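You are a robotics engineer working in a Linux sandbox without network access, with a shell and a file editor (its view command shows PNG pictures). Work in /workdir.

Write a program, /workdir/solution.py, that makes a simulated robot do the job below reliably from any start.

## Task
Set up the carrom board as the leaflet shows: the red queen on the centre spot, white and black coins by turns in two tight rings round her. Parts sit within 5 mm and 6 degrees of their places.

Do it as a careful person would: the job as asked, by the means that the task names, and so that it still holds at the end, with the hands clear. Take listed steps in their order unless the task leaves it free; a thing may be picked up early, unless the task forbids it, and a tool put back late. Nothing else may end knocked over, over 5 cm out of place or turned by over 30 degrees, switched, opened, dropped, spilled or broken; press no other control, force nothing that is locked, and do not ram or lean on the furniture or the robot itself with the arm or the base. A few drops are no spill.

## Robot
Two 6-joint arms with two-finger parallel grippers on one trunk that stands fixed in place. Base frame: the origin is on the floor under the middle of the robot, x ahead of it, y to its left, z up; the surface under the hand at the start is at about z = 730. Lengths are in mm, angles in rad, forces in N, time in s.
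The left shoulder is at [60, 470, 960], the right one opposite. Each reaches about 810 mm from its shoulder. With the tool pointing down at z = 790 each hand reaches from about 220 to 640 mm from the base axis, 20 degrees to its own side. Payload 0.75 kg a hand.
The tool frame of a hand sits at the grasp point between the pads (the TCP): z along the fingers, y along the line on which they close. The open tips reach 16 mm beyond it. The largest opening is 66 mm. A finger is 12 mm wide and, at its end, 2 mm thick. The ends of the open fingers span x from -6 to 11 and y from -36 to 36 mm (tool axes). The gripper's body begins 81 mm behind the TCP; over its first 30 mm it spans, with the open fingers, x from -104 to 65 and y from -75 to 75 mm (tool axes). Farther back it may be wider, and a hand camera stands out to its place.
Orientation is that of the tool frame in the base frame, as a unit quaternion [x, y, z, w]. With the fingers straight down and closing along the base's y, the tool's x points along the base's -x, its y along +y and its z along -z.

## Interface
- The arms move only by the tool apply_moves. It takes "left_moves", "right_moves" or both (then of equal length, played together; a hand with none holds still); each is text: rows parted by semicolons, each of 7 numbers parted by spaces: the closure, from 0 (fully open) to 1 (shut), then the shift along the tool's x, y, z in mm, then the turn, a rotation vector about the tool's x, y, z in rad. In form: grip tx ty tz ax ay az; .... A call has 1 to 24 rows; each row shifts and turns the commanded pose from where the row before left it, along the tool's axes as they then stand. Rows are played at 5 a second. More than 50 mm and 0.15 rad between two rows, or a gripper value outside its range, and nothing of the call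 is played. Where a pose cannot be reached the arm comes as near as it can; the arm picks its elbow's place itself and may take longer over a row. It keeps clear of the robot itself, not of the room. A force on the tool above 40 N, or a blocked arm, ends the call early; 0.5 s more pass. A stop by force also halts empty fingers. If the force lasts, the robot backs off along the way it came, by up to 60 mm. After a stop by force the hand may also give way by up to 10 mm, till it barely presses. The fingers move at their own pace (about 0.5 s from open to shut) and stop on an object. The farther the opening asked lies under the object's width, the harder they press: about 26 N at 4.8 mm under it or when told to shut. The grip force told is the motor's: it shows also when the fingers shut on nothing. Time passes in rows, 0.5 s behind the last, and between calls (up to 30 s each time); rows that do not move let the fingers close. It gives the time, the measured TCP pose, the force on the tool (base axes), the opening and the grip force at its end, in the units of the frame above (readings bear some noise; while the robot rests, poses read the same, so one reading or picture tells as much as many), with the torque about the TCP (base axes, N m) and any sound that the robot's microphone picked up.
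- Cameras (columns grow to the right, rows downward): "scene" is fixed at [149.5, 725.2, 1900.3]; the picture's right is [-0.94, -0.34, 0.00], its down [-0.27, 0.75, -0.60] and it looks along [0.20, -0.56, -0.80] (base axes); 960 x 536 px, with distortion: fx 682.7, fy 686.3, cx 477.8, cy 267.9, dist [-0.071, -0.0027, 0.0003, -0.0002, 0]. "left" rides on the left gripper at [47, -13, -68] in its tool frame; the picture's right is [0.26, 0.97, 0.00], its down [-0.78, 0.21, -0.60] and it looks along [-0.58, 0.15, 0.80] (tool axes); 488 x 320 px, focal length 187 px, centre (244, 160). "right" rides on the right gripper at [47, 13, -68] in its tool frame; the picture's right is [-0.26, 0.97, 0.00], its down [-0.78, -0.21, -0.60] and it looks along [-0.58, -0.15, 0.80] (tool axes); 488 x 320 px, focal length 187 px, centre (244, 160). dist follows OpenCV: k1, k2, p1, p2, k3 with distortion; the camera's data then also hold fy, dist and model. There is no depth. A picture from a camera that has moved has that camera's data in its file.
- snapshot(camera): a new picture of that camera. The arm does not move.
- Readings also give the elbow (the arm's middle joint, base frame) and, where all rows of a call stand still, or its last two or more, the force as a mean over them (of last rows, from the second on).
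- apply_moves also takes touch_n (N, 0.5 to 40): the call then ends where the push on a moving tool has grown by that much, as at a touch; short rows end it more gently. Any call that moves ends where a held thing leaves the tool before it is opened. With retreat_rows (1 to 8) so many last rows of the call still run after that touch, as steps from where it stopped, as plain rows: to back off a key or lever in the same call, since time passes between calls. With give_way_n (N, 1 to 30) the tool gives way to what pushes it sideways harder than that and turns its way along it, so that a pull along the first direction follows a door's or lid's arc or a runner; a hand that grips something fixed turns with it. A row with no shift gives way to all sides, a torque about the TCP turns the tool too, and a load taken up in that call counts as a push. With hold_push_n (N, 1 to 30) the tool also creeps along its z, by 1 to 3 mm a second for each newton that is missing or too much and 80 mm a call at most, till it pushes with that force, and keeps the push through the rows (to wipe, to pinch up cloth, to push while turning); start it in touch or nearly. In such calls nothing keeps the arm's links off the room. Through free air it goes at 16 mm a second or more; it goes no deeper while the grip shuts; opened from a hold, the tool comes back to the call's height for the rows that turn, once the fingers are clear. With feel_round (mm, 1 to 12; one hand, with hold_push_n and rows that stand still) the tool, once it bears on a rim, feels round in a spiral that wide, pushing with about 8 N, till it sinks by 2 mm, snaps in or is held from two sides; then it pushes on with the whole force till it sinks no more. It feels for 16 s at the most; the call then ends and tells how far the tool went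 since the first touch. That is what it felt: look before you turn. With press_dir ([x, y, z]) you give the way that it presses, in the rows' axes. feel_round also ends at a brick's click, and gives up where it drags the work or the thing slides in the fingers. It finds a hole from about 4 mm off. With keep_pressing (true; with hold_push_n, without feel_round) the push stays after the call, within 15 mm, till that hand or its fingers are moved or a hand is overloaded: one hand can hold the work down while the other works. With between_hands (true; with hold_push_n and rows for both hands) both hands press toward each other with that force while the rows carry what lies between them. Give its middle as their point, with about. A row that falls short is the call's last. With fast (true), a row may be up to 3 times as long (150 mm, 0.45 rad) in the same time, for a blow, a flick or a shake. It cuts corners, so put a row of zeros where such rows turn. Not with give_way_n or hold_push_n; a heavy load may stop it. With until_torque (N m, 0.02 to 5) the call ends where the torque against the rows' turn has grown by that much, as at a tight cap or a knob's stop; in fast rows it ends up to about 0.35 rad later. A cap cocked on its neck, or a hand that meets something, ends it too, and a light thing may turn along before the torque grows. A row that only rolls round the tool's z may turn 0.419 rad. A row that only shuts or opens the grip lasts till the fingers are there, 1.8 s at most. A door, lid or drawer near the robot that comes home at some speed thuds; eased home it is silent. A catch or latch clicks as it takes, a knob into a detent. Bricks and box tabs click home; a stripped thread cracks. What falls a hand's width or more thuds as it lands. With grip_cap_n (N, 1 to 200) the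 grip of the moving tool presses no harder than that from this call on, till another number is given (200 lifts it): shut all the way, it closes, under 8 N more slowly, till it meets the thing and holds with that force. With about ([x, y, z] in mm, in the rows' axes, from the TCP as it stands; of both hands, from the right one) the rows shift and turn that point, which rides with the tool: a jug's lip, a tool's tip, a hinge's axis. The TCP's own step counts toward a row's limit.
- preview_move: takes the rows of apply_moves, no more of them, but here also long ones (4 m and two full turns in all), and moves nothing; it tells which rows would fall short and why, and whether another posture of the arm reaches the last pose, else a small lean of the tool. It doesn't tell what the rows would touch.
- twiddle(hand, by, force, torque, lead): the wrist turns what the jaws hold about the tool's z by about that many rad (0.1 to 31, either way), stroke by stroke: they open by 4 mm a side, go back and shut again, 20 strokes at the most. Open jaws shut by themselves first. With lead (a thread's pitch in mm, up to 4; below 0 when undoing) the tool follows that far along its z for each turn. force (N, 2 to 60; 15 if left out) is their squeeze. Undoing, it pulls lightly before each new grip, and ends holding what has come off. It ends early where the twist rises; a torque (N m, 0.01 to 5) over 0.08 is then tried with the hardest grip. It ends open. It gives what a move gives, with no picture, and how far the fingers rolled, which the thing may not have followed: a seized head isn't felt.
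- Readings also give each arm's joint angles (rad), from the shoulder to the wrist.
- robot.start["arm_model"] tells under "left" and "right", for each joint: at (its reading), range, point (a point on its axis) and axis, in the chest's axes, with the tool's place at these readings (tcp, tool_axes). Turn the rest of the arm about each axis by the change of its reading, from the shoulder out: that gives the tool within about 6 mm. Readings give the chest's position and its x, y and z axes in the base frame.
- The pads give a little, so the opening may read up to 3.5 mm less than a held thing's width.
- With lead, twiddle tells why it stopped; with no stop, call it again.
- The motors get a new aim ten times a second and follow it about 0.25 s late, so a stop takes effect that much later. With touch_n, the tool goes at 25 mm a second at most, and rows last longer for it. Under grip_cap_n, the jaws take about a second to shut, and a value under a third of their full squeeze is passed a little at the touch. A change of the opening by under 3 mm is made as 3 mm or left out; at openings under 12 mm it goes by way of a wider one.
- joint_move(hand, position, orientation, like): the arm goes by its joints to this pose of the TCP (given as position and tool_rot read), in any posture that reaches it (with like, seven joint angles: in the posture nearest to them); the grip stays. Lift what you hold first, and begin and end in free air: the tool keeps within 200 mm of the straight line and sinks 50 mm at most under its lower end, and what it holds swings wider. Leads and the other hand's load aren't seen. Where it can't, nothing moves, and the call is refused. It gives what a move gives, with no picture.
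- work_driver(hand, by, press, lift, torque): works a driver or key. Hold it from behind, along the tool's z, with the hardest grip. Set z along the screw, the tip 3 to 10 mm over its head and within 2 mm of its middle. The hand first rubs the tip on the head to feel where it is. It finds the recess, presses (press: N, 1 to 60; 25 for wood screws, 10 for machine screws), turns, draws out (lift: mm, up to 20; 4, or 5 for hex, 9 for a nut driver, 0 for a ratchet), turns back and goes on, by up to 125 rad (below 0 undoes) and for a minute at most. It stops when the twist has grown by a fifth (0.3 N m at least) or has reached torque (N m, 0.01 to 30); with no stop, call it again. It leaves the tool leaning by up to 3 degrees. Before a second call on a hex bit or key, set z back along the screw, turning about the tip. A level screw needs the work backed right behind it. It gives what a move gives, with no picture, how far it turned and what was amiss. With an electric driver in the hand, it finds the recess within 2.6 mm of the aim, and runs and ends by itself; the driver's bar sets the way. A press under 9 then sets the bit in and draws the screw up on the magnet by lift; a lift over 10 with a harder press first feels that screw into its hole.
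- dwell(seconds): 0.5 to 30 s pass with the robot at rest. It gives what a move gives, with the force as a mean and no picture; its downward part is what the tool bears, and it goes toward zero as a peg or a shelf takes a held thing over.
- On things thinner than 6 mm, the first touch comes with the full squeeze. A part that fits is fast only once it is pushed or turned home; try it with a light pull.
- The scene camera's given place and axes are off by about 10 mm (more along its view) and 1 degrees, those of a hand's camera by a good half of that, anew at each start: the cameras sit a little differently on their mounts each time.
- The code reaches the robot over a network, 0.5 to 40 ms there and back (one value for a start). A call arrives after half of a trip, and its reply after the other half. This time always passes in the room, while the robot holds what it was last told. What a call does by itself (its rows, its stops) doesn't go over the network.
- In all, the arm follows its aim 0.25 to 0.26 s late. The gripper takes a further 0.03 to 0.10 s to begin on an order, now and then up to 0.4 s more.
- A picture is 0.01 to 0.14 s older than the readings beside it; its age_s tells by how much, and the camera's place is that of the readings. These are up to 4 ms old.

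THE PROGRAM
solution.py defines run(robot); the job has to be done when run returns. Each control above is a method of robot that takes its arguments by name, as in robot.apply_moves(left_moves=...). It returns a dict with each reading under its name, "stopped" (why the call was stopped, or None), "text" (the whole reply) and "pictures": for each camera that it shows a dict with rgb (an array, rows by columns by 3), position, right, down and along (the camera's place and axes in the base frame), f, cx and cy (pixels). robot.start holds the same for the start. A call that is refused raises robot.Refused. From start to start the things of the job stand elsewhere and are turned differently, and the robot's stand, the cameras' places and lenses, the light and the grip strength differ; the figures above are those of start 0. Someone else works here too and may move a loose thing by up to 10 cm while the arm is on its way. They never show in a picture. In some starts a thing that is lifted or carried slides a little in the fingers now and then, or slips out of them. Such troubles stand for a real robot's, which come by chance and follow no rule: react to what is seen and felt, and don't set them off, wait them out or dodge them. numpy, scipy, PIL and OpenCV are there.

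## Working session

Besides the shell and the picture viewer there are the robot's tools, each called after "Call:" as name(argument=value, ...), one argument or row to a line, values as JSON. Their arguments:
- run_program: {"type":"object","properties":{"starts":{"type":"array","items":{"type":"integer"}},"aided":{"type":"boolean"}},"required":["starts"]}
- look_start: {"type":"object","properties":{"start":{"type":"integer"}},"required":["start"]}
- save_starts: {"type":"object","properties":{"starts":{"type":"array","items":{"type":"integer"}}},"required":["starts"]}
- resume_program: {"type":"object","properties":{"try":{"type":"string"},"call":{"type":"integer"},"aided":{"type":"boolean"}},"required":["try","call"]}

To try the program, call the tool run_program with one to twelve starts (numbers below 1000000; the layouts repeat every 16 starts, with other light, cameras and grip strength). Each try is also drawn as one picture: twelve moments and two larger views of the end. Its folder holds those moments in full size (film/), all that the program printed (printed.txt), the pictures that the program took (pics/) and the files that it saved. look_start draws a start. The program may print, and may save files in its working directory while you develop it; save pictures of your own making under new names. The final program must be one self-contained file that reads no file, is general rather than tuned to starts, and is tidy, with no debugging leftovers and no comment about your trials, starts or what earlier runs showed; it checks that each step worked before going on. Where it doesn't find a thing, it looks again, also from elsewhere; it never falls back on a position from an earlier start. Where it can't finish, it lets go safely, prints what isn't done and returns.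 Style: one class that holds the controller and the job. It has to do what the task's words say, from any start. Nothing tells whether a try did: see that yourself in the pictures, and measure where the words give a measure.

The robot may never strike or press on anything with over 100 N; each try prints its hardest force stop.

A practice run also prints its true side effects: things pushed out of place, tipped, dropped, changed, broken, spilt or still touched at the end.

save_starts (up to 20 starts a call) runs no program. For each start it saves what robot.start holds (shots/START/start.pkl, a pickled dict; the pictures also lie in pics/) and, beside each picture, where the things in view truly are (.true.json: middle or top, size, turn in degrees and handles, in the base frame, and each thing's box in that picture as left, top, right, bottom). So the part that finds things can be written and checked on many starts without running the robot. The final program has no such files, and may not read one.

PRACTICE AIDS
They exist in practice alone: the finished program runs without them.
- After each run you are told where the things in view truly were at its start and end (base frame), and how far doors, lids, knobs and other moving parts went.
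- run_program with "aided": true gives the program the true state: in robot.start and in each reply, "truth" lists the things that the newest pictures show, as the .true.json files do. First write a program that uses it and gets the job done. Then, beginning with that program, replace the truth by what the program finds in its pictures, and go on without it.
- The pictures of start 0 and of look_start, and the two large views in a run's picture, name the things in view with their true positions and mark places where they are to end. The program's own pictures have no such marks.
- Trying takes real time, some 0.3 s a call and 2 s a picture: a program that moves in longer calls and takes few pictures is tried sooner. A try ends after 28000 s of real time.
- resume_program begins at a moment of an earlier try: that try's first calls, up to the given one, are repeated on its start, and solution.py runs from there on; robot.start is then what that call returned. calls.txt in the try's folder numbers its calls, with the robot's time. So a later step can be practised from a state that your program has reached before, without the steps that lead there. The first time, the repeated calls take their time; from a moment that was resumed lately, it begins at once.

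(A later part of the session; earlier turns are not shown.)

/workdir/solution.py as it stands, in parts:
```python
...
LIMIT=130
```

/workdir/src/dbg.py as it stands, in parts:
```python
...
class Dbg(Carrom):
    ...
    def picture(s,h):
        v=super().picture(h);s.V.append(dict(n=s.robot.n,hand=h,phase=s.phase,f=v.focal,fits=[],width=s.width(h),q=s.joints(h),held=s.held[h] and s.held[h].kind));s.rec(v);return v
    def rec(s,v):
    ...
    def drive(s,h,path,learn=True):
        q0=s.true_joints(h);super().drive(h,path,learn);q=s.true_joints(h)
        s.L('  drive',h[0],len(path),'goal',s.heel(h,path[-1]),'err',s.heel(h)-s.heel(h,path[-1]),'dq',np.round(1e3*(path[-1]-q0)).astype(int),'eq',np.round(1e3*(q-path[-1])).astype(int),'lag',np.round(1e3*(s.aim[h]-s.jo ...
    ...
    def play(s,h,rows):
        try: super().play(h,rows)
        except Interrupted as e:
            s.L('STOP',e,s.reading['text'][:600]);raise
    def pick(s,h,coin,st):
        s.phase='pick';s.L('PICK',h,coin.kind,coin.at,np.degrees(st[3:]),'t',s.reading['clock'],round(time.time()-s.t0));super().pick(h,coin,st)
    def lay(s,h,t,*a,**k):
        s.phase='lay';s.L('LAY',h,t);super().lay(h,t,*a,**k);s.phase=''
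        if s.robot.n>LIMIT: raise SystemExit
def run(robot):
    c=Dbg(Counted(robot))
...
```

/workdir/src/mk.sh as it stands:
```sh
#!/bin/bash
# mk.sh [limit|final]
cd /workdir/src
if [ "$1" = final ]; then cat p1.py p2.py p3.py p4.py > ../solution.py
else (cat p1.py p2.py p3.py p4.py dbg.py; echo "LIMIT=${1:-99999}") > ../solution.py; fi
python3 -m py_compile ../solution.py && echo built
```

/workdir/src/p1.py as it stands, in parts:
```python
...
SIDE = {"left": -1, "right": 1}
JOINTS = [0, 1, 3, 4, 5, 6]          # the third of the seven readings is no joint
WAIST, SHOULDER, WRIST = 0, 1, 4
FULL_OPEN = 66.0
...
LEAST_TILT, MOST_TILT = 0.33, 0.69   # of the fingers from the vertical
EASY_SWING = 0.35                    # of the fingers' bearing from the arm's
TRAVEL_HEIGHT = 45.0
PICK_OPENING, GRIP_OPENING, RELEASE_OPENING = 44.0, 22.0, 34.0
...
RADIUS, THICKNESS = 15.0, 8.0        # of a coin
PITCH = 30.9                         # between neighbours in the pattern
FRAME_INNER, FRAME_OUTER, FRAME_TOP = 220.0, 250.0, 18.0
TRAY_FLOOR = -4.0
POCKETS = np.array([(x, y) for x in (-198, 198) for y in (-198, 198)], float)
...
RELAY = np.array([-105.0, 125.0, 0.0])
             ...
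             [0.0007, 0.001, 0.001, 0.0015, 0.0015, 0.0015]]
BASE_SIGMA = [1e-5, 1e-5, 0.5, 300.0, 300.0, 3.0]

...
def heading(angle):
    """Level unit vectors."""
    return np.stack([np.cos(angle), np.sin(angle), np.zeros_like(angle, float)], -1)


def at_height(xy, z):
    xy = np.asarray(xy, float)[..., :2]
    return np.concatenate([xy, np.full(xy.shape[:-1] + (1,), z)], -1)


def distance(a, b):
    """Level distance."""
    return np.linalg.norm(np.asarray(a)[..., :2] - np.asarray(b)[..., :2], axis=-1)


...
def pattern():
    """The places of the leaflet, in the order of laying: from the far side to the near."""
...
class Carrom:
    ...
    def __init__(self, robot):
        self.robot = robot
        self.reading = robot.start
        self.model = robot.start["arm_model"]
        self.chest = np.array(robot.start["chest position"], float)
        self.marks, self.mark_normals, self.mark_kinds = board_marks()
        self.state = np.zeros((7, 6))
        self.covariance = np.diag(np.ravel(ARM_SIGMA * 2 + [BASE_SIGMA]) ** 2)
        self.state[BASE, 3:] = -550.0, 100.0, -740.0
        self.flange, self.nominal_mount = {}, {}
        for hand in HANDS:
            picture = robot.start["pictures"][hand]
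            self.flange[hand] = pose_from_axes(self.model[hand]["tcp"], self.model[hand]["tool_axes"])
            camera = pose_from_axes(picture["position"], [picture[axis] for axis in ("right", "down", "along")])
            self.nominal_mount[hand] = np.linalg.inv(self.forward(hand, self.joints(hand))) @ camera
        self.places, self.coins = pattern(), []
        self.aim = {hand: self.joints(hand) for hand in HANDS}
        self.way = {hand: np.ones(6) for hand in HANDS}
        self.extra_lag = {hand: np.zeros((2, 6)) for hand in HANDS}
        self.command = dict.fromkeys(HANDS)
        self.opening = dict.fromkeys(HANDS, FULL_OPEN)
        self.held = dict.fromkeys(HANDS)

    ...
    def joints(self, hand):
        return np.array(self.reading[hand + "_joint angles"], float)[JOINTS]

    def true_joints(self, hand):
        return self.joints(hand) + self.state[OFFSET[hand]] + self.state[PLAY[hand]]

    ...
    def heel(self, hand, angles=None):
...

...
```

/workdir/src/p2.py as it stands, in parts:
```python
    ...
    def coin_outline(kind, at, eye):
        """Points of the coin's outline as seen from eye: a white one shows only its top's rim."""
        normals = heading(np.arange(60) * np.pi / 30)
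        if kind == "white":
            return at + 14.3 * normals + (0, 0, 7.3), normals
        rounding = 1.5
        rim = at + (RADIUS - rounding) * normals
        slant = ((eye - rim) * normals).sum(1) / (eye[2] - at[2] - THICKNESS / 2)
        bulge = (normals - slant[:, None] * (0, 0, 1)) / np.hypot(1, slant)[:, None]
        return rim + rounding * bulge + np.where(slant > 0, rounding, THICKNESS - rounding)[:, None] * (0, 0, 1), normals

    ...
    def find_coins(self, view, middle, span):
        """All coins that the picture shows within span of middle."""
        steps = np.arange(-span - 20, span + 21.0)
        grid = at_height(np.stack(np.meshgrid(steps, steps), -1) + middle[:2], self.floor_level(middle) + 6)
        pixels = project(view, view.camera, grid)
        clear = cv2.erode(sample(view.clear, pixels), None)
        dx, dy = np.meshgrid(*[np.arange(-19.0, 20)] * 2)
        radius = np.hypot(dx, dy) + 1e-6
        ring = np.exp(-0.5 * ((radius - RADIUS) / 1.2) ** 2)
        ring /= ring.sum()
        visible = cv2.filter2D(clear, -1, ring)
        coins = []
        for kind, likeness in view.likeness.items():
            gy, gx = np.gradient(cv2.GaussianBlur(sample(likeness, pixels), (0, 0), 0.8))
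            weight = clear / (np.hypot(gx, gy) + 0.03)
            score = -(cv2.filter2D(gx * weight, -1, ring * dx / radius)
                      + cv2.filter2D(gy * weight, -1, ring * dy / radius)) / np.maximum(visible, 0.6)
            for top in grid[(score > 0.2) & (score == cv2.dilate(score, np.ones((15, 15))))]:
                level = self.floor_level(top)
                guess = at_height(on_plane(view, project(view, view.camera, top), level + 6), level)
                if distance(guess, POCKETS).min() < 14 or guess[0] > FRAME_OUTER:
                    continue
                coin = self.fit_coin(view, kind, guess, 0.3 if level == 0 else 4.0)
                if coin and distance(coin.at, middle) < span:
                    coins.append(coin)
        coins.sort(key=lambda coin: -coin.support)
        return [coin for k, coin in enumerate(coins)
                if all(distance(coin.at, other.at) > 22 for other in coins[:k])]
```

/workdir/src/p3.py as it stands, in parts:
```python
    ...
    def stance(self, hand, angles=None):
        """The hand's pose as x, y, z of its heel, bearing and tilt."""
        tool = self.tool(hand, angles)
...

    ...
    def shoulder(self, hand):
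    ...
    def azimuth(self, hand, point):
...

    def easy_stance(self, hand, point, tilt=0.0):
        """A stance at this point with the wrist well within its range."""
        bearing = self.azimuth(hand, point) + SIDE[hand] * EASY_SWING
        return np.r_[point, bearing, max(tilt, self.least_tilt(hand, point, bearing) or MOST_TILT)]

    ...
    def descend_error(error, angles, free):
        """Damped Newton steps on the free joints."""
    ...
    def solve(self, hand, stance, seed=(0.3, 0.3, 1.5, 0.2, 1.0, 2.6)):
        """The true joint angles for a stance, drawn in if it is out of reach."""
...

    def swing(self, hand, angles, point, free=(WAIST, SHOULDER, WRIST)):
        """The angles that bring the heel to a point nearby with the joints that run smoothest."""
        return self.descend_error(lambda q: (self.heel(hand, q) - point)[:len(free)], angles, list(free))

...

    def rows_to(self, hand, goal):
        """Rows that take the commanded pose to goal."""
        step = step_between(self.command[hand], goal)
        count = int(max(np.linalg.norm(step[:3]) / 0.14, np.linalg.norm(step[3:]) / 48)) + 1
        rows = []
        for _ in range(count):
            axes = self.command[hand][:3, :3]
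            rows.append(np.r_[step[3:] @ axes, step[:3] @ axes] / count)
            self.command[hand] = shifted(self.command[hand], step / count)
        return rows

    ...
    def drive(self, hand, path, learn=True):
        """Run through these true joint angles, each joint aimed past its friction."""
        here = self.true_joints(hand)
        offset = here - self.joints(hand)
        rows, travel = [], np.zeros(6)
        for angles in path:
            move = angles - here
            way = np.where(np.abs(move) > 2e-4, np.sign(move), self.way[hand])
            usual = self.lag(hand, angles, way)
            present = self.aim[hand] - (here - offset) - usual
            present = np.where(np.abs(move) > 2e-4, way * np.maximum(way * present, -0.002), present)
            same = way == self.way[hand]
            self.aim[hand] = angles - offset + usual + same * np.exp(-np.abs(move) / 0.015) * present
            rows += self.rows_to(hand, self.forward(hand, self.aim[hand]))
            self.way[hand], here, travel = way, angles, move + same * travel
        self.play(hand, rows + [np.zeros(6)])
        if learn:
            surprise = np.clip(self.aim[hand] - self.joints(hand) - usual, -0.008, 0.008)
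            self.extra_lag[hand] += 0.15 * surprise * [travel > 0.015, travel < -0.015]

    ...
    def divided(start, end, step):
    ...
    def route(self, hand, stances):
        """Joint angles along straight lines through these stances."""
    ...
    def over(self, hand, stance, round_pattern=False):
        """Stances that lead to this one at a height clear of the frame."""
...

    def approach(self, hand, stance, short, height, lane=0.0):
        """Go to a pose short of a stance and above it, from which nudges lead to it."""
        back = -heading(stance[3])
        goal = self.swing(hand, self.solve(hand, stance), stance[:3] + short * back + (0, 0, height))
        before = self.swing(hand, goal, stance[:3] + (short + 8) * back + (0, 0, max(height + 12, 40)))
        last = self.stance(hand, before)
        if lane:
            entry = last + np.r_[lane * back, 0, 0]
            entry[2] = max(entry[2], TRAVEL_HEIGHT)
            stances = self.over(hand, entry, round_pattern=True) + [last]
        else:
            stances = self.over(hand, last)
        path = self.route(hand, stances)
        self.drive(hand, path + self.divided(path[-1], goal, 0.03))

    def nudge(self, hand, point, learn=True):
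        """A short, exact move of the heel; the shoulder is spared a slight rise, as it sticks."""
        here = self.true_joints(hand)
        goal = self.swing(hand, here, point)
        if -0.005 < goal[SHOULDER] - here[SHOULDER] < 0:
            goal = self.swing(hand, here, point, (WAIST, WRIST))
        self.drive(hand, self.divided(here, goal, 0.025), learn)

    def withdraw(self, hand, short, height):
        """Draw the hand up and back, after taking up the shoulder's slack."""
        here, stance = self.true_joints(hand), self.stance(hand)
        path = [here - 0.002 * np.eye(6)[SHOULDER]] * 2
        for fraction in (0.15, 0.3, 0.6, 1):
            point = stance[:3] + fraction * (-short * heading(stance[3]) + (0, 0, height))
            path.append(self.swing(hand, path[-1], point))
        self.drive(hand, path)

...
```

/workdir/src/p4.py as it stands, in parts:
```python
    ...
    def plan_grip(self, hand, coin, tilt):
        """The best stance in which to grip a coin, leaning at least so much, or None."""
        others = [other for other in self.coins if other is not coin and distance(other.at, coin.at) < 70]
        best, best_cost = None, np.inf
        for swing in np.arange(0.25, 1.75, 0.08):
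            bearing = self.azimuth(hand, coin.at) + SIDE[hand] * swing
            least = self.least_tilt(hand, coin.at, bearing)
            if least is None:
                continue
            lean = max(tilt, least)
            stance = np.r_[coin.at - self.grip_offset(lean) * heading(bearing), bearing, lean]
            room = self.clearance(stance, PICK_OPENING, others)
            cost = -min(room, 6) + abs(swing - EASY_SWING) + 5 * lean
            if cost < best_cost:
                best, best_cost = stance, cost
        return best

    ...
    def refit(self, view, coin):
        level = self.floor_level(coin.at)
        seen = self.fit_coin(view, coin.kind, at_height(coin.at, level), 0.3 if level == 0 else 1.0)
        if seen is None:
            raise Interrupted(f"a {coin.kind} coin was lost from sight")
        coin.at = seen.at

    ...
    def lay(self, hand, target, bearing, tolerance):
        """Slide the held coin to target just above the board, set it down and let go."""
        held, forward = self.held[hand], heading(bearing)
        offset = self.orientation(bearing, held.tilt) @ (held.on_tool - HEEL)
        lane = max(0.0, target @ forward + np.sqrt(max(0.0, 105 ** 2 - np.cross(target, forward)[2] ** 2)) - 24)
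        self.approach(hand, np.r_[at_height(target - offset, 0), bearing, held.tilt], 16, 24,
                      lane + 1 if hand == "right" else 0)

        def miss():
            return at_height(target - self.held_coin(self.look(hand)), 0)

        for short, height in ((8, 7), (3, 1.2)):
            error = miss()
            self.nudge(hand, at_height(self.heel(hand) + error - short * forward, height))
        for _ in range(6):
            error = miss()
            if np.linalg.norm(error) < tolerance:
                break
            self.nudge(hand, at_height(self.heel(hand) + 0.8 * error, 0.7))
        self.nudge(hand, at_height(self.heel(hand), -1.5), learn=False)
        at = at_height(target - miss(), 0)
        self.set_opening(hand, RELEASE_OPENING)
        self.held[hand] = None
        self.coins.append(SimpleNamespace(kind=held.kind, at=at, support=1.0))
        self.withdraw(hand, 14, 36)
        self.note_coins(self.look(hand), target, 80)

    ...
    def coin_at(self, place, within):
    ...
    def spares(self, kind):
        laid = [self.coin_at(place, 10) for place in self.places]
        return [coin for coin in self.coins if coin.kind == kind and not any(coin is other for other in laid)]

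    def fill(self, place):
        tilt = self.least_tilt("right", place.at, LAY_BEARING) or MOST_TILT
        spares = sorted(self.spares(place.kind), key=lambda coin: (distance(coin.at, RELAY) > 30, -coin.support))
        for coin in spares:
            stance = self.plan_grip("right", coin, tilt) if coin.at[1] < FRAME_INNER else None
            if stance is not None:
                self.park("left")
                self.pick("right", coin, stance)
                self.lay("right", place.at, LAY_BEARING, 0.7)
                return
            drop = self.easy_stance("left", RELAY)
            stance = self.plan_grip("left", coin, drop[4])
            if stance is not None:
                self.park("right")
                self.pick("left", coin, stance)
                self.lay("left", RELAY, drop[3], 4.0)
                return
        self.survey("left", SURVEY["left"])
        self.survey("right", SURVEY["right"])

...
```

View /workdir/runs/007_start1/film.png

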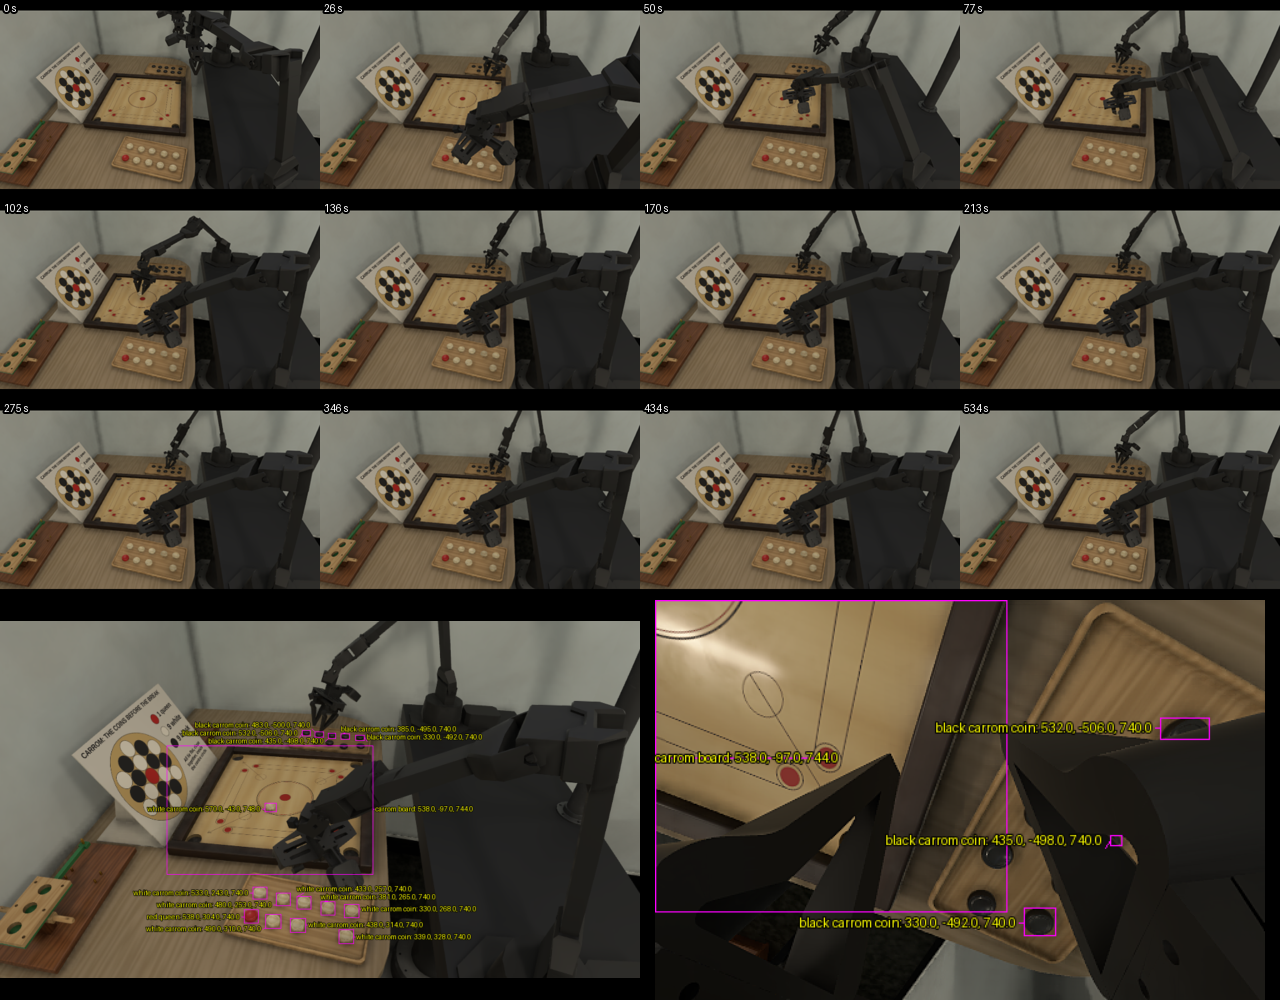

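```bash
cd /workdir/runs/007_start1; n=$(grep -n STOP log.txt | head -1 | cut -d: -f1); sed -n "$((n-12)),$((n+20))p" log.txt | cut -c1-215; grep -c STOP log.txt; grep PICK log.txt | tail -25 | cut -c1-100 | awk 'NR%4==0'
```

```text
209   drive r 16 goal [ -74.1 -352.5   16.3] err [ 0.2  0.9 -1. ] dq [ -13   25 -194 -407  165  423] eq [ 2  3  0  5 -4 -6] lag [ -4  -2 -18  -5  12   6]
210    look 0 heel [ -73.9 -351.6   15.4] [ 21.9  19.2] corr [ 0.  0.  0.]
210      seen b-108.3,-342.2,-15(1.0) b-56.1,-345.8,-13(0.9)
211   drive r 4 goal [ -67.7 -350.5   -2.4] err [ 1.2  0.7 -0.4] dq [ 29  51   0   0 -97   0] eq [ 1  3 -3  9 -1 -7] lag [  4  -2 -15 -14  -1  13]
212    look 0 heel [ -66.5 -349.8   -2.8] [ 21.9  19.5] corr [ 0.  0.  0.]
212 PICK right black [-108.3 -342.2  -15. ] [ 23.1  19.5] t 300.0 147
214   drive r 36 goal [-125.3 -349.5   15. ] err [ 0.3  0.1  0.5] dq [-104 -132  201  382  100 -402] eq [ -1  -2   3  16  -2 -13] lag [ -1   2 -21 -23  11  20]
215    look 0 heel [-125.1 -349.4   15.5] [ 20.6  23.6] corr [ 0.  0.  0.]
215      seen b-161.5,-336.3,-15(1.0) b-106.5,-342.9,-14(0.8)
216   drive r 7 goal [-118.  -347.9   -2.6] err [ 2.   0.4  0.4] dq [  81   47    0    0 -157    0] eq [  0   2  -5  10   3 -14] lag [  5  -2 -16 -33  -4  34]
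217    look 0 heel [-116.  -347.4   -2.2] [ 22.1  21. ] corr [ 0.  0.  0.]
217 PICK right black [-161.5 -336.3  -15.5] [ 24.9  19.5] t 310.9 152
220 STOP the right arm stopped: stopped in row 4 (right hand): the force on the tool passed its limit at 64 N (the readings are from after the stop); the commanded pose is now the measured one clock: 322.9
left_position: [425.3, 250.0, 860.9]
left_tool_rot: [0.875, -0.453, 0.161, 0.056]
left_contact_force: [-0.5, 0.1, -0.7]
left_torque: [-0.02, -0.03, -0.02]
left_grip_width: 43.7
left_grip_force: 0.0
left_joint angles: [0.492, 0.239, 0.0, 2.011, 0.197, 0.572, 2.529]
left_elbow: [174.0, 408.9, 1236.9]
right_position: [373.6, -448.7, 756.1]
right_tool_rot: [0.871, 0.451, 0.195, -0.006]
right_contact_force: [-1.2, 1.8, 1.6]
right_torque: [-0.29, 0.06, -0.13]
right_grip_width: 44.5
right_grip_force: 0.1
right_joint angles: [-0.066, 0.326, 0.0, 2.494, 1.632, 0.211, 0.522]
right_elbow: [2
222 PICK right black [-161.5 -336.3  -15.5] [ 24.9  19.5] t 325.2 158
224 STOP the right arm stopped: stopped in row 17 (right hand): the force on the tool passed its limit at 61 N (the readings are from after the stop); the commanded pose is now the measured one clock: 334.4
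left_position: [425.3, 250.0, 860.9]
left_tool_rot: [0.875, -0.453, 0.161, 0.056]
19
203 PICK right black [-109.3 -341.9  -15.2] [ 23.2  19.5] t 283.0 139
222 PICK right black [-161.5 -336.3  -15.5] [ 24.9  19.5] t 325.2 158
238 PICK right black [-161.5 -336.3  -15.5] [ 24.9  19.5] t 371.3 182
254 PICK right black [-161.5 -336.3  -15.5] [ 24.9  19.5] t 417.2 207
270 PICK right black [-161.5 -336.3  -15.5] [ 24.9  19.5] t 462.4 230
286 PICK right black [-161.5 -336.3  -15.5] [ 24.9  19.5] t 508.0 251
```

```bash
cd /workdir/src && python3 - <<'EOF'
def sub(f,*pairs):
    s=open(f).read()
    for a,b in pairs:
        assert s.count(a)==1,(f,a,s.count(a))
        s=s.replace(a,b)
    open(f,'w').write(s)
open('ed.py','w').write('''def sub(f,*pairs):
    s=open(f).read()
    for a,b in pairs:
        assert s.count(a)==1,(f,a,s.count(a))
        s=s.replace(a,b)
    open(f,'w').write(s)
def cut(f,a,b,new):
    s=open(f).read();assert s.count(a)==1,(a,s.count(a));i=s.index(a);j=s.index(b,i+1) if b else len(s)
    open(f,'w').write(s[:i]+new+s[j:])
''')
from ed import *
sub('p1.py',('220.0, 250.0, 18.0','220.0, 250.0, 14.0'),('TRAY_FLOOR = -4.0','TRAY_FLOOR, TABLE_TOP = -8.0, -14.0'),
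 ('-550.0, 100.0, -740.0','-550.0, 100.0, -744.0'),('WAIST, SHOULDER, WRIST = 0, 1, 4','WAIST, SHOULDER, ELBOW, FOREARM, WRIST = range(5)'),
 ("EASY_SWING = 0.35                    # of the fingers' bearing from the arm's\n",''),('TRAVEL_HEIGHT = 45.0','TRAVEL_HEIGHT = 42.0'),
 ('300.0, 300.0, 3.0]','300.0, 300.0, 1.5]'))
sub('p3.py',('''    def easy_stance(self, hand, point, tilt=0.0):
        """A stance at this point with the wrist well within its range."""
        bearing = self.azimuth(hand, point) + SIDE[hand] * EASY_SWING
''','''    def easy_bearing(self, hand, point):
        """Close in, the fingers lean across the arm, or they would line up with the forearm."""
        across = np.interp(distance(point, self.shoulder(hand)), (280, 600), (1.05, 0.35))
        return self.azimuth(hand, point) + SIDE[hand] * across

    def easy_stance(self, hand, point, tilt=0.0):
        """A stance at this point with the wrist well within its range."""
        bearing = self.easy_bearing(hand, point)
'''))
cut('p3.py','    def swing(','    def rows_to','''    def swing(self, hand, angles, point, keep_shoulder=False):
        """The angles that bring the heel to a point nearby with the fewest and smoothest joints."""
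        outward = WRIST if abs(angles[FOREARM]) < 0.5 and angles[ELBOW] < 1.6 else ELBOW
        free = [WAIST, outward] if keep_shoulder else [WAIST, outward, SHOULDER]
        return self.descend_error(lambda q: (self.heel(hand, q) - point)[:len(free)], angles, free)

    def lag(self, hand, angles, way):
        """How far each joint's aim must lie from where friction and load will let it stop.

        A joint that is to stand still is aimed at the middle of its slack,
        but for the shoulder, whose slack is too wide to cross for nothing.
        """
        lever = distance(self.heel(hand, angles), self.shoulder(hand)) / 500
        rising = np.array([2.5, -5, -2, 3.5, 3.5, 3.5]) / 1000 + self.extra_lag[hand][0]
        falling = np.array([-2.5, -12 - 31 * lever, -13, -3.5, -3.5, -3.5]) / 1000 + self.extra_lag[hand][1]
        still = (rising + falling) / 2
        still[SHOULDER] = rising[SHOULDER] - 0.006
        return np.select([way > 0, way < 0], [rising, falling], still)

''')
cut('p3.py','            way = np.where(np.abs(move) > 2e-4','            rows += self.rows_to(hand, self.forward','''            way = np.sign(move) * (np.abs(move) > 2e-4)
            usual = self.lag(hand, angles, way)
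            same = way == self.way[hand]
            stuck = way * np.maximum(way * (self.aim[hand] - (here - offset) - usual), -0.002)
            self.aim[hand] = angles - offset + usual + same * np.exp(-np.abs(move) / 0.015) * stuck
''')
cut('p3.py','    def approach(','    def withdraw','''    def approach(self, hand, stance, short, height, lane=0.0):
        """Go to a pose short of a stance and above it, from which nudges lead to it."""
        back = np.r_[-heading(stance[3]), 0, 0]
        above = stance + (short + 8) * back + (0, 0, height + 16, 0, 0)
        if lane:
            entry = above + lane * back
            entry[2] = max(entry[2], TRAVEL_HEIGHT)
            path = self.route(hand, self.over(hand, entry, round_pattern=True) + [above])
        else:
            path = self.route(hand, self.over(hand, above))
        goal = self.swing(hand, self.solve(hand, stance, path[-1]), (stance + short * back)[:3] + (0, 0, height))
        self.drive(hand, path + self.divided(path[-1], goal, 0.05))

    def nudge(self, hand, point, learn=True):
        """A short, exact move of the heel; the shoulder is spared a slight rise, as it sticks."""
        here = self.true_joints(hand)
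        goal = self.swing(hand, here, point)
        if -0.005 < goal[SHOULDER] - here[SHOULDER] < 0:
            goal = self.swing(hand, here, point, keep_shoulder=True)
        self.drive(hand, self.divided(here, goal, 0.025), learn)

''')
sub('p3.py',("path = [here - 0.002 * np.eye(6)[SHOULDER]] * 2","path = [here - slack * np.eye(6)[SHOULDER] for slack in (0.001, 0.002)]"))
sub('p4.py',("cost = -min(room, 6) + abs(swing - EASY_SWING) + 5 * lean","cost = -min(room, 6) + 2 * abs(bearing - self.easy_bearing(hand, coin.at)) + 5 * lean"),
("0.3 if level == 0 else 1.0)","0.3 if level == 0 else 3.0)"),
("""        self.nudge(hand, at_height(self.heel(hand), -1.5), learn=False)
        at = at_height(target - miss(), 0)
""","""        if self.heel(hand)[2] > 1.5:
            self.nudge(hand, at_height(self.heel(hand), 0), learn=False)
            error = miss()
        at = target - error
"""),
("key=lambda coin: (distance(coin.at, RELAY) > 30, -coin.support))","key=lambda coin: (distance(coin.at, RELAY) > 30, coin.support < 0.6, -coin.at[0]))"),
("""        laid = [self.coin_at(place, 10) for place in self.places]
""","""        laid = [self.coin_at(place, 10) for place in self.places]
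"""))
sub('p2.py',("""        rim = at + (RADIUS - rounding) * normals""","""        rim = at + (14.4 - rounding) * normals"""),
("""        coins = []
        for kind, likeness""","""        coins = []
        for kind, likeness"""),
("""                if coin and distance(coin.at, middle) < span:""","""                if coin and kind == "red" and distance(coin.at, (0, 0)) < 8 and not self.queen_laid:
                    continue
                if coin and distance(coin.at, middle) < span:"""))
sub('p1.py',("        self.places, self.coins = pattern(), []\n","        self.places, self.coins, self.queen_laid = pattern(), [], False\n"))
sub('p4.py',("        self.held[hand] = None\n        self.coins.append(","        self.held[hand] = None\n        self.queen_laid |= held.kind == 'red' and hand == 'right'\n        self.coins.append("))
sub('dbg.py',("s.reading['text'][:600]","s.joints(h)"),("    def lay(s,h","    def fill(s,p):\n        if s.robot.n>LIMIT: raise SystemExit\n        super().fill(p)\n    def lay(s,h"),("        if s.robot.n>LIMIT: raise SystemExit\ndef run","def run"))
EOF
./mk.sh 420
```

```text
built
```

Call:
run_program(
  starts=[1],
)

```text
start 1: the program ran to its end; ended at 421 s after 440 calls; force stops 0; side effects: none; picture: runs/008_start1/film.png
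truly, at the start (base frame, mm): carrom board middle [538.0, -97.0, 744.0], turned -90.0 degrees; red queen middle [538.0, 304.0, 740.0], turned -8.0 degrees; white carrom coin middle [330.0, 268.0, 740.0], turned -8.0 degrees; white carrom coin middle [381.0, 265.0, 740.0], turned -8.0 degrees; white carrom coin middle [433.0, 257.0, 740.0], turned -8.0 degrees; white carrom coin middle [480.0, 253.0, 740.0], turned -8.0 degrees; white carrom coin middle [533.0, 243.0, 740.0], turned -8.0 degrees; white carrom coin middle [339.0, 328.0, 740.0], turned -8.0 degrees; white carrom coin middle [391.0, 322.0, 740.0], turned -8.0 degrees; white carrom coin middle [438.0, 314.0, 740.0], turned -8.0 degrees; white carrom coin middle [490.0, 310.0, 740.0], turned -8.0 degrees; black carrom coin middle [326.0, -494.0, 740.0], turned -5.0 degrees; black carrom coin middle [380.0, -496.0, 740.0], turned -5.0 degrees; black carrom coin middle [430.0, -499.0, 740.0], turned -5.0 degrees; black carrom coin middle [478.0, -501.0, 740.0], turned -5.0 degrees; black carrom coin middle [528.0, -507.0, 740.0], turned -5.0 degrees
truly, at the end (base frame, mm): carrom board middle [538.0, -97.0, 744.0], turned -90.0 degrees; red queen middle [537.0, 302.0, 740.0], turned -8.0 degrees; white carrom coin middle [329.0, 269.0, 740.0], turned -8.0 degrees; white carrom coin middle [380.0, 265.0, 740.0], turned -8.0 degrees; white carrom coin middle [432.0, 257.0, 740.0], turned -8.0 degrees; white carrom coin middle [479.0, 252.0, 740.0], turned -8.0 degrees; white carrom coin middle [574.0, -38.0, 748.0], turned -34.0 degrees; white carrom coin middle [339.0, 329.0, 740.0], turned -8.0 degrees; white carrom coin middle [389.0, 322.0, 740.0], turned -9.0 degrees; white carrom coin middle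 [437.0, 314.0, 740.0], turned -8.0 degrees; white carrom coin middle [506.0, -44.0, 748.0], turned -44.0 degrees; black carrom coin middle [329.0, -495.0, 740.0], turned -5.0 degrees; black carrom coin middle [383.0, -497.0, 740.0], turned -5.0 degrees; black carrom coin middle [433.0, -501.0, 740.0], turned -5.0 degrees; black carrom coin middle [537.0, -34.0, 753.0], turned 5.0 degrees; black carrom coin middle [590.0, -75.0, 748.0], turned 35.0 degrees
a black coin was lost from sight
calls 440 real 263 err w6.1 b7.4 b9.9 -- w1.0 -- -- -- -- -- -- -- -- -- -- -- -- -- --
```

```bash
cd /workdir/runs/008_start1; cat > /workdir/src/lg.sh <<'EOF'
#!/bin/bash
# lg.sh run from to
awk -v a=$2 -v b=$3 '$1>=a && $1<=b' /workdir/runs/$1/log.txt | sed -E 's/ +/ /g; s/\[ /[/g; s/ \]/]/g' | cut -c1-${4:-200}
EOF
chmod +x /workdir/src/lg.sh; grep -E 'PICK|LAY' log.txt | sed -E 's/ +/ /g' | cut -c1-80; /workdir/src/lg.sh 008_start1 105 200
```

```text
59 PICK left white [ -0.6 339.7 -7.8] [-54.1 18.9] t 59.8 29
70 LAY left [-105. 125. 0.]
80 PICK right white [-107.1 127.8 -0. ] [ 72.3 20.6] t 81.4 43
91 LAY right [ 30.9 53.5 0. ]
103 PICK right black [ -8.5 -411.3 -9.7] [ 32. 19.5] t 106.1 57
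122 LAY right [ 46.3 26.8 0. ]
136 PICK right black [-103.9 -344.8 -8.3] [ 50.1 18.9] t 138.8 77
149 LAY right [ 0. 53.5 0. ]
161 PICK right black [ -53.3 -347. -11. ] [ 44.8 18.9] t 166.5 94
175 LAY right [ 15.5 26.8 0. ]
187 PICK right black [58. 28.2 -0.1] [ 51. 21.2] t 193.6 110
205 LAY right [ 46.3 26.8 0. ]
228 PICK right white [32.9 63.8 -0.1] [ 59.3 22.9] t 226.8 134
247 LAY right [ 30.9 53.5 0. ]
270 PICK right black [58.5 43.4 -0. ] [ 65.7 27.5] t 262.3 158
289 LAY right [ 46.3 26.8 0. ]
312 PICK right white [40.6 70. -0.1] [ 54.7 25.2] t 296.3 183
326 LAY right [ 30.9 53.5 0. ]
340 PICK right black [ -58.2 -405. -10.8] [ 36.8 18.9] t 324.1 200
357 LAY right [ 0. 53.5 0. ]
380 PICK right black [ 3. 81.2 -0. ] [ 57.6 18.9] t 360.5 224
389 PICK left white [-48.2 410.3 -9.9] [-48.8 18.9] t 372.2 230
400 LAY left [-105. 125. 0.]
412 PICK right white [-105.1 128.1 -0. ] [ 72.2 18.9] t 394.8 246
423 LAY right [-30.9 53.5 0. ]
106 drive r 25 goal [-24.2 -421.1 20.3] err [1.8 -0.2 3.1] dq [-858 -583 1238 351 -623 -725] eq [1 -7 0 -2 -3 3] lag [1 -1 0 8 -5 -8]
107 look 0 heel [-22.4 -421.3 23.4] [31.1 21.3] corr [0. 0. 0.]
107 seen b-11.7,-408.8,-10(1.0) b-57.4,-344.5,-12(0.6) b-61.6,-401.9,-10(0.6)
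108 drive r 3 goal [-22.3 -415.4 0.8] err [1.1 -1.3 1.8] dq [13 67 -30 0 0 0] eq [-3 -4 0 5 -2 -7] lag [5 -3 -13 -4 0 6]
109 look 0 heel [-21.2 -416.7 2.6] [31.8 20.] corr [0. 0. 0.]
109 coin [-11.9 -409.5 -11.1] rel [11.7 1.2 -13.7] sup 1.00
110 drive r 2 goal [-19.1 -414. -9.1] err [1. 1.1 1.] dq [7 38 -23 0 0 0] eq [4 -2 -1 -5 -2 3] lag [0 -4 -12 6 0 -4]
111 look 0 heel [-18.1 -412.9 -8.1] [32.4 19.4] corr [0. 0. 0.]
111 coin [-12.1 -409.4 -11.8] rel [6.9 -0.2 -3.6] sup 0.95
112 drive r 1 goal [-19.3 -413.9 -9.8] err [1.1 0.8 0.7] dq [-3 3 1 0 0 0] eq [3 -1 -1 -1 -2 4] lag [-6 -3 1 2 0 -5]
113 look 0 heel [-18.2 -413.1 -9.] [32.2 19.4] corr [0. 0. 0.]
113 coin [-12. -409.1 -11.3] rel [7.4 0. -2.3] sup 0.98
114 drive r 1 goal [-19.2 -413.6 -9.5] err [-0.2 -2.1 -0.5] dq [-1 0 2 0 0 0] eq [-5 2 -2 -2 2 2] lag [-1 -14 3 3 -4 -3]
115 look 0 heel [-19.4 -415.7 -10.1] [31.9 19.2] corr [0. 0. 0.]
115 coin [-12. -409.3 -11.4] rel [9.7 1.5 -1.3] sup 0.82
116 drive r 1 goal [-19.2 -413.8 -10.] err [0.4 -0.6 0.] dq [4 0 0 0 0 0] eq [0 0 0 -2 -3 0] lag [3 -12 -6 3 1 -1]
117 look 0 heel [-18.8 -414.4 -10.] [32.2 19.2] corr [0. 0. 0.]
117 coin [-11.9 -409.2 -11.8] rel [8.6 0.7 -1.8] sup 0.95
118 drive r 1 goal [-19.1 -413.7 -14.8] err [1.3 -0.4 3.4] dq [1 14 -6 0 0 0] eq [-1 -9 4 10 -4 -13] lag [4 3 -16 -9 2 12]
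119 look 0 heel [-17.8 -414.1 -11.5] [32.3 19.4] corr [0. 0. 0.]
119 coin [-11.6 -409.6 -11.] rel [7.6 0.5 0.5] sup 0.92
120 opening r 22.0 28.7 26.2
121 look 0 heel [-15.3 -413.7 -10.8] [32.4 19.4] corr [0. 0. 0.]
121 held [-9.3 -409.9 -10.8] rel [7.1 0. 0.] sup 0.63
122 drive r 6 goal [-23.7 -419.1 19.2] err [1.5 -0.2 0.4] dq [-15 -103 68 0 0 0] eq [0 2 -4 0 0 -2] lag [-3 -42 4 1 -2 1]
122 LAY right [46.3 26.8 0.]
124 drive r 30 goal [34.8 6.8 24.] err [0.7 -0.3 -1.5] dq [795 592 -1223 -332 639 671] eq [-1 9 -13 -1 7 -2] lag [3 -14 1 -2 -4 4]
125 look 1 heel [35.9 6.3 22.4] [60.3 16.] corr [0.4 -0.2 -0.1]
125 held [39.8 13.1 22.] rel [7.9 0. -0.4] sup 0.4
126 drive r 3 goal [38.5 13. 7.] err [0.7 0.2 -1.2] dq [8 28 0 0 -56 0] eq [0 8 -12 -2 5 1] lag [3 -15 7 4 -12 -2]
127 look 1 heel [38.8 14. 6.3] [60.3 17.2] corr [-0.4 0.8 0.5]
127 held [42.4 20.3 6.1] rel [7.3 0. -0.2] sup 0.52
128 drive r 2 goal [41.2 17.8 1.2] err [-0.1 0.3 -1.] dq [4 10 0 0 -31 0] eq [0 6 -9 1 6 0] lag [2 -15 4 0 -15 -1]
129 look 1 heel [41.3 17.5 -0.] [60.3 18.] corr [0.3 -0.6 -0.2]
129 held [45. 24. -0.1] rel [7.4 0. -0.] sup 0.6
130 drive r 1 goal [42.4 19.7 0.5] err [1.7 1.4 1.7] dq [2 0 0 0 -10 0] eq [0 2 -8 1 -2 0] lag [3 -16 3 2 -10 -1]
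131 look 1 heel [44.2 21.3 3.1] [60.3 19.] corr [0.1 0.1 0.8]
131 held [47.8 27.6 3.1] rel [7.2 -0. 0.] sup 0.55
132 drive r 1 goal [43.1 20.6 0.7] err [-0.7 -0.6 -2.7] dq [0 3 0 0 3 0] eq [0 -2 12 1 -11 -1] lag [0 -6 -17 1 11 0]
133 look 1 heel [42.7 19.8 -1.7] [60.2 18.7] corr [0.4 -0.3 0.3]
133 held [46.4 26.3 -1.6] rel [7.5 -0. 0.1] sup 0.6
134 opening r 34.0 33.7 0.1
135 drive r 6 goal [35.5 8. 35.2] err [0.1 -0.3 -1.3] dq [-13 -66 0 0 123 0] eq [0 5 -5 -1 3 1] lag [-3 -56 0 3 -1 -2]
136 look 1 heel [35.4 7.6 33.4] [60.6 15.8] corr [-0.2 -0.1 -0.5]
136 seen b46.6,26.2,-0(0.9) w30.2,56.8,-0(0.8)
136 PICK right black [-103.9 -344.8 -8.3] [50.1 18.9] t 138.8 77
137 opening r 44.0 43.6 0.1
139 drive r 26 goal [-115.8 -359. 21.7] err [4. -1.8 3.] dq [-707 -784 1630 573 -763 -1130] eq [0 -5 -6 -11 -5 10] lag [2 -2 6 17 -4 -15]
140 look 0 heel [-111.7 -360.7 24.6] [48.6 20.9] corr [0. 0. 0.]
140 seen b-158.1,-399.8,-11(1.0) b-103.6,-344.3,-9(1.0) b-53.3,-347.0,-11(0.9) b-58.2,-405.0,-11(0.6)
141 drive r 4 goal [-111.6 -353.9 2.1] err [2.7 -1.4 2.1] dq [19 83 -37 0 0 0] eq [-2 -4 -3 0 -3 0] lag [4 -3 -8 2 -1 -2]
142 look 0 heel [-108.9 -355.3 4.1] [49.6 19.5] corr [0. 0. 0.]
142 coin [-104.1 -344.2 -9.8] rel [11.6 3.5 -14.] sup 0.95
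143 drive r 2 goal [-109.5 -350.7 -7.8] err [0.7 -0.8 1.] dq [12 43 -19 0 0 0] eq [-3 -3 2 12 -2 -14] lag [7 -3 -12 -10 -2 12]
144 look 0 heel [-108.8 -351.5 -6.9] [50.2 18.9] corr [0. 0. 0.]
144 coin [-103.9 -344.1 -10.2] rel [8.9 1. -3.3] sup 0.95
145 drive r 1 goal [-109.4 -350.6 -13.2] err [3. 1. 2.2] dq [2 22 -9 0 0 0] eq [3 -4 -3 10 -2 -11] lag [4 -1 -9 -8 -2 9]
146 look 0 heel [-106.4 -349.6 -11.] [50.6 19.] corr [0. 0. 0.]
146 coin [-104.2 -343.7 -10.8] rel [6. 2. 0.2] sup 0.98
147 opening r 22.0 28.6 26.9
148 look 0 heel [-106.4 -348.1 -11.1] [50.7 18.8] corr [0. 0. 0.]
148 held [-102.9 -343.9 -11.1] rel [5.5 0. 0.1] sup 0.62
149 drive r 6 goal [-112.7 -355.9 18.9] err [2.1 -1.7 -0.1] dq [-23 -119 69 0 0 0] eq [-4 3 -5 4 -2 -7] lag [1 -38 6 -2 -2 5]
149 LAY right [0. 53.5 0.]
151 drive r 26 goal [-10.7 34.9 24.] err [-0.3 -1.5 -1.1] dq [787 662 -1368 -607 628 1229] eq [0 -4 12 -4 -8 -5] lag [3 -2 -23 1 9 8]
152 look 1 heel [-11.5 34.2 22.6] [60.5 15.2] corr [-0.4 0.8 -0.4]
152 held [-8.5 39.5 22.4] rel [6.1 0. -0.2] sup 0.4
153 drive r 3 goal [-7. 41.3 7.] err [-0.3 0.5 -0.8] dq [6 30 0 0 -68 0] eq [1 2 0 1 -2 0] lag [2 -7 -5 1 -6 -2]
154 look 1 heel [-6.5 41.1 6.6] [60.3 17.1] corr [0.7 -0.7 0.4]
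154 held [-3.7 46.1 6.7] rel [5.8 -0. 0.1] sup 0.6
155 drive r 2 goal [-4.4 45.9 1.2] err [-1.8 0. -2.5] dq [5 12 0 0 -35 0] eq [2 4 0 -1 3 2] lag [1 -9 -5 3 -11 -4]
156 look 1 heel [-6.2 45.3 -1.4] [60.4 17.8] corr [-0. -0.6 -0.1]
156 held [-3.4 50.2 -1.2] rel [5.6 -0. 0.2] sup 0.62
157 drive r 1 goal [-3.5 48. -0.4] err [0.9 1.3 1.] dq [1 0 0 0 -18 0] eq [-1 0 -2 5 -4 -4] lag [2 -12 -3 -3 -7 2]
158 look 1 heel [-2.7 48.6 -0.] [60.3 19.1] corr [-0.2 -0.6 -0.7]
158 held [0. 53.5 0.3] rel [5.5 0. 0.4] sup 0.62
159 opening r 34.0 33.5 0.1
160 drive r 6 goal [-9.1 36.8 36.5] err [-0.9 1. -1.] dq [-12 -69 0 0 129 0] eq [3 1 2 -2 -4 4] lag [-5 -52 -7 4 6 -6]
161 look 1 heel [-10.2 37.8 34.7] [60.7 16.2] corr [-0.2 0. -0.7]
161 seen b46.5,26.2,-0(1.0) b0.0,53.8,-0(1.0) w35.2,58.3,-0(0.8)
161 PICK right black [-53.3 -347. -11.] [44.8 18.9] t 166.5 94
162 opening r 44.0 43.6 0.0
163 drive r 21 goal [-66.4 -360. 19.] err [1.9 -0.4 3.1] dq [-776 -553 1185 464 -573 -957] eq [-2 -7 0 7 0 -5] lag [5 1 2 0 -8 -2]
164 look 0 heel [-64.6 -360.4 22.1] [43.5 21.] corr [0. 0. 0.]
164 seen b-107.7,-403.7,-12(1.0) b-53.9,-347.2,-10(1.0)
165 drive r 3 goal [-62.8 -356. 1.4] err [0.4 0. 1.6] dq [11 71 -36 0 0 0] eq [-1 -6 5 14 -5 -16] lag [5 1 -17 -12 2 15]
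166 look 0 heel [-62.4 -356. 3.] [44.2 20.] corr [0. 0. 0.]
166 coin [-54.9 -347. -10.4] rel [11.7 1.2 -13.4] sup 1.00
167 drive r 2 goal [-60.9 -353. -8.4] err [3.1 -0.2 1.7] dq [8 40 -23 0 0 0] eq [-1 -2 -3 11 -4 -10] lag [5 -2 -11 -9 1 9]
168 look 0 heel [-57.8 -353.2 -6.7] [44.5 19.9] corr [0. 0. 0.]
168 coin [-54.6 -346.9 -11.2] rel [6.6 2.2 -4.5] sup 0.93
169 drive r 1 goal [-60.7 -352.9 -9.2] err [1. 0.4 0.1] dq [0 4 4 0 0 0] eq [0 1 -1 9 -1 -9] lag [0 -3 3 -7 -2 8]
170 look 0 heel [-59.6 -352.5 -9.1] [44.6 19.8] corr [0. 0. 0.]
170 coin [-54.2 -346.8 -10.8] rel [7.9 0.2 -1.7] sup 0.97
171 drive r 1 goal [-60.2 -352.8 -13.8] err [3.8 -0.7 2.1] dq [-1 14 -6 0 0 0] eq [0 -1 -8 -4 0 6] lag [-2 -2 -4 6 -3 -7]
172 look 0 heel [-56.4 -353.5 -11.7] [44.4 19.7] corr [0. 0. 0.]
172 coin [-54.1 -346.8 -11.4] rel [6.4 3.2 0.2] sup 0.93
173 opening r 22.0 28.6 26.5
174 look 0 heel [-56.1 -353.2 -11.4] [44.3 19.8] corr [0. 0. 0.]
174 held [-51.6 -348.8 -11.4] rel [6.3 0. 0.] sup 0.55
175 drive r 6 goal [-63.2 -360.2 18.6] err [2.1 0.8 -0.2] dq [-18 -109 68 0 0 0] eq [2 4 -6 2 -1 -2] lag [-5 -43 8 0 -2 1]
175 LAY right [15.5 26.8 0.]
177 drive r 26 goal [4.3 7.5 24.] err [-0.7 -1.5 -3.4] dq [716 533 -1112 -467 538 917] eq [-1 3 4 1 -3 -4] lag [5 -7 -17 -3 6 7]
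178 look 1 heel [3.9 5.9 21.7] [60.4 16.3] corr [0.3 -0.1 1.]
178 held [7.5 12.2 21.3] rel [7.3 0. -0.4] sup 0.38
179 drive r 3 goal [7.9 13.5 7.] err [-0.2 0. -4.] dq [9 29 0 0 -66 0] eq [0 9 -5 0 -1 -2] lag [4 -13 0 2 -8 1]
180 look 1 heel [7.1 13.9 2.9] [60.4 17.8] corr [-0.6 0.4 -0.2]
180 held [10.4 19.8 2.8] rel [6.8 0. -0.1] sup 0.42
181 drive r 2 goal [10.6 18.3 1.2] err [0.7 0.5 -1.8] dq [4 5 0 0 -32 0] eq [0 5 -4 0 -3 0] lag [3 -12 -1 1 -5 -1]
182 look 1 heel [11.7 18.2 -0.9] [60.2 19.1] corr [0.4 -0.6 -0.3]
182 held [15. 24. -0.8] rel [6.7 -0. 0.1] sup 0.47
183 drive r 1 goal [12. 20.4 -0.5] err [0.8 0. 0.1] dq [3 0 0 0 -8 0] eq [-1 1 -1 2 -2 0] lag [5 -12 -4 0 -4 -1]
184 look 1 heel [12.6 20.4 -0.5] [60.2 19.6] corr [-0.2 -0. -0.1]
184 held [16. 26.3 -0.2] rel [6.8 -0. 0.3] sup 0.43
185 opening r 34.0 33.5 0.1
186 drive r 6 goal [5.9 9.5 35.6] err [0.4 -1.1 -2.5] dq [-14 -69 0 0 129 0] eq [-2 4 0 0 -2 -2] lag [-1 -56 -5 2 5 1]
187 look 1 heel [6.1 8.7 32.9] [60.6 17.] corr [-0.1 0.4 -0.2]
187 seen b15.8,26.0,-0(0.9) b58.0,28.2,-0(0.8) b-3.9,63.0,-0(0.8) w35.3,58.7,-0(0.6)
187 PICK right black [58. 28.2 -0.1] [51. 21.2] t 193.6 110
188 opening r 44.0 43.6 0.1
189 drive r 6 goal [46.6 14.2 29.9] err [0.4 -0.2 -1.2] dq [-15 139 -254 -59 56 181] eq [0 2 1 -2 -4 0] lag [3 -7 -14 0 7 4]
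190 look 1 heel [47. 13.9 28.] [51.3 18.8] corr [-0.1 -0. -0.7]
190 seen b57.8,28.1,-0(1.0) w34.7,58.5,-0(0.9) b-4.2,62.8,-0(0.5) b18.2,19.9,0(0.4)
191 drive r 3 goal [50.2 18.7 10.9] err [1.5 1.3 1.2] dq [4 32 0 0 -57 0] eq [1 4 -12 -1 2 0] lag [3 -11 7 3 -9 -1]
192 look 1 heel [52.2 19.7 12.2] [51.2 20.4] corr [0.5 -0.3 0.1]
192 coin [57.7 28.2 -0.2] rel [10.1 1.2 -12.4] sup 0.98
193 drive r 2 goal [52.6 22. 1.8] err [2.5 1.2 0.8] dq [3 19 0 0 -27 0] eq [-1 7 -16 0 1 0] lag [4 -14 11 2 -8 -1]
194 look 1 heel [54.8 23. 2.1] [51.1 21.3] corr [-0.3 -0.2 -0.5]
194 coin [58. 28.3 -0.2] rel [6.1 0.9 -2.3] sup 0.90
195 drive r 1 goal [52.9 22.1 1.4] err [0.7 0.8 0.2] dq [0 0 0 0 10 0] eq [0 0 2 3 -7 -3] lag [4 -13 -7 -1 11 2]
196 look 1 heel [53.7 22.9 1.6] [51.3 21.1] corr [0.1 0. -0.]
196 coin [58. 28. -0.2] rel [6.7 -0.1 -1.8] sup 0.93
197 drive r 1 goal [52.9 21.7 1.1] err [-0. -1.8 0.4] dq [-1 0 0 0 6 0] eq [-3 2 -7 2 13 -4] lag [0 -15 2 0 -4 3]
198 look 1 heel [53.1 20.3 2.3] [51.3 20.4] corr [0.2 0.3 0.8]
198 coin [57.9 28.2 -0.2] rel [9.1 1.2 -2.5] sup 0.92
199 drive r 1 goal [52.8 21.9 1.8] err [-0.3 0.6 -3.2] dq [2 1 0 0 -5 0] eq [2 13 -18 -3 9 4] lag [2 -20 13 4 -17 -5]
200 look 1 heel [53. 22.2 -0.8] [51.4 20.4] corr [0.5 -0.3 0.6]
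200 coin [57.9 28.2 -0.2] rel [7.7 -0.1 0.7] sup 0.77
```

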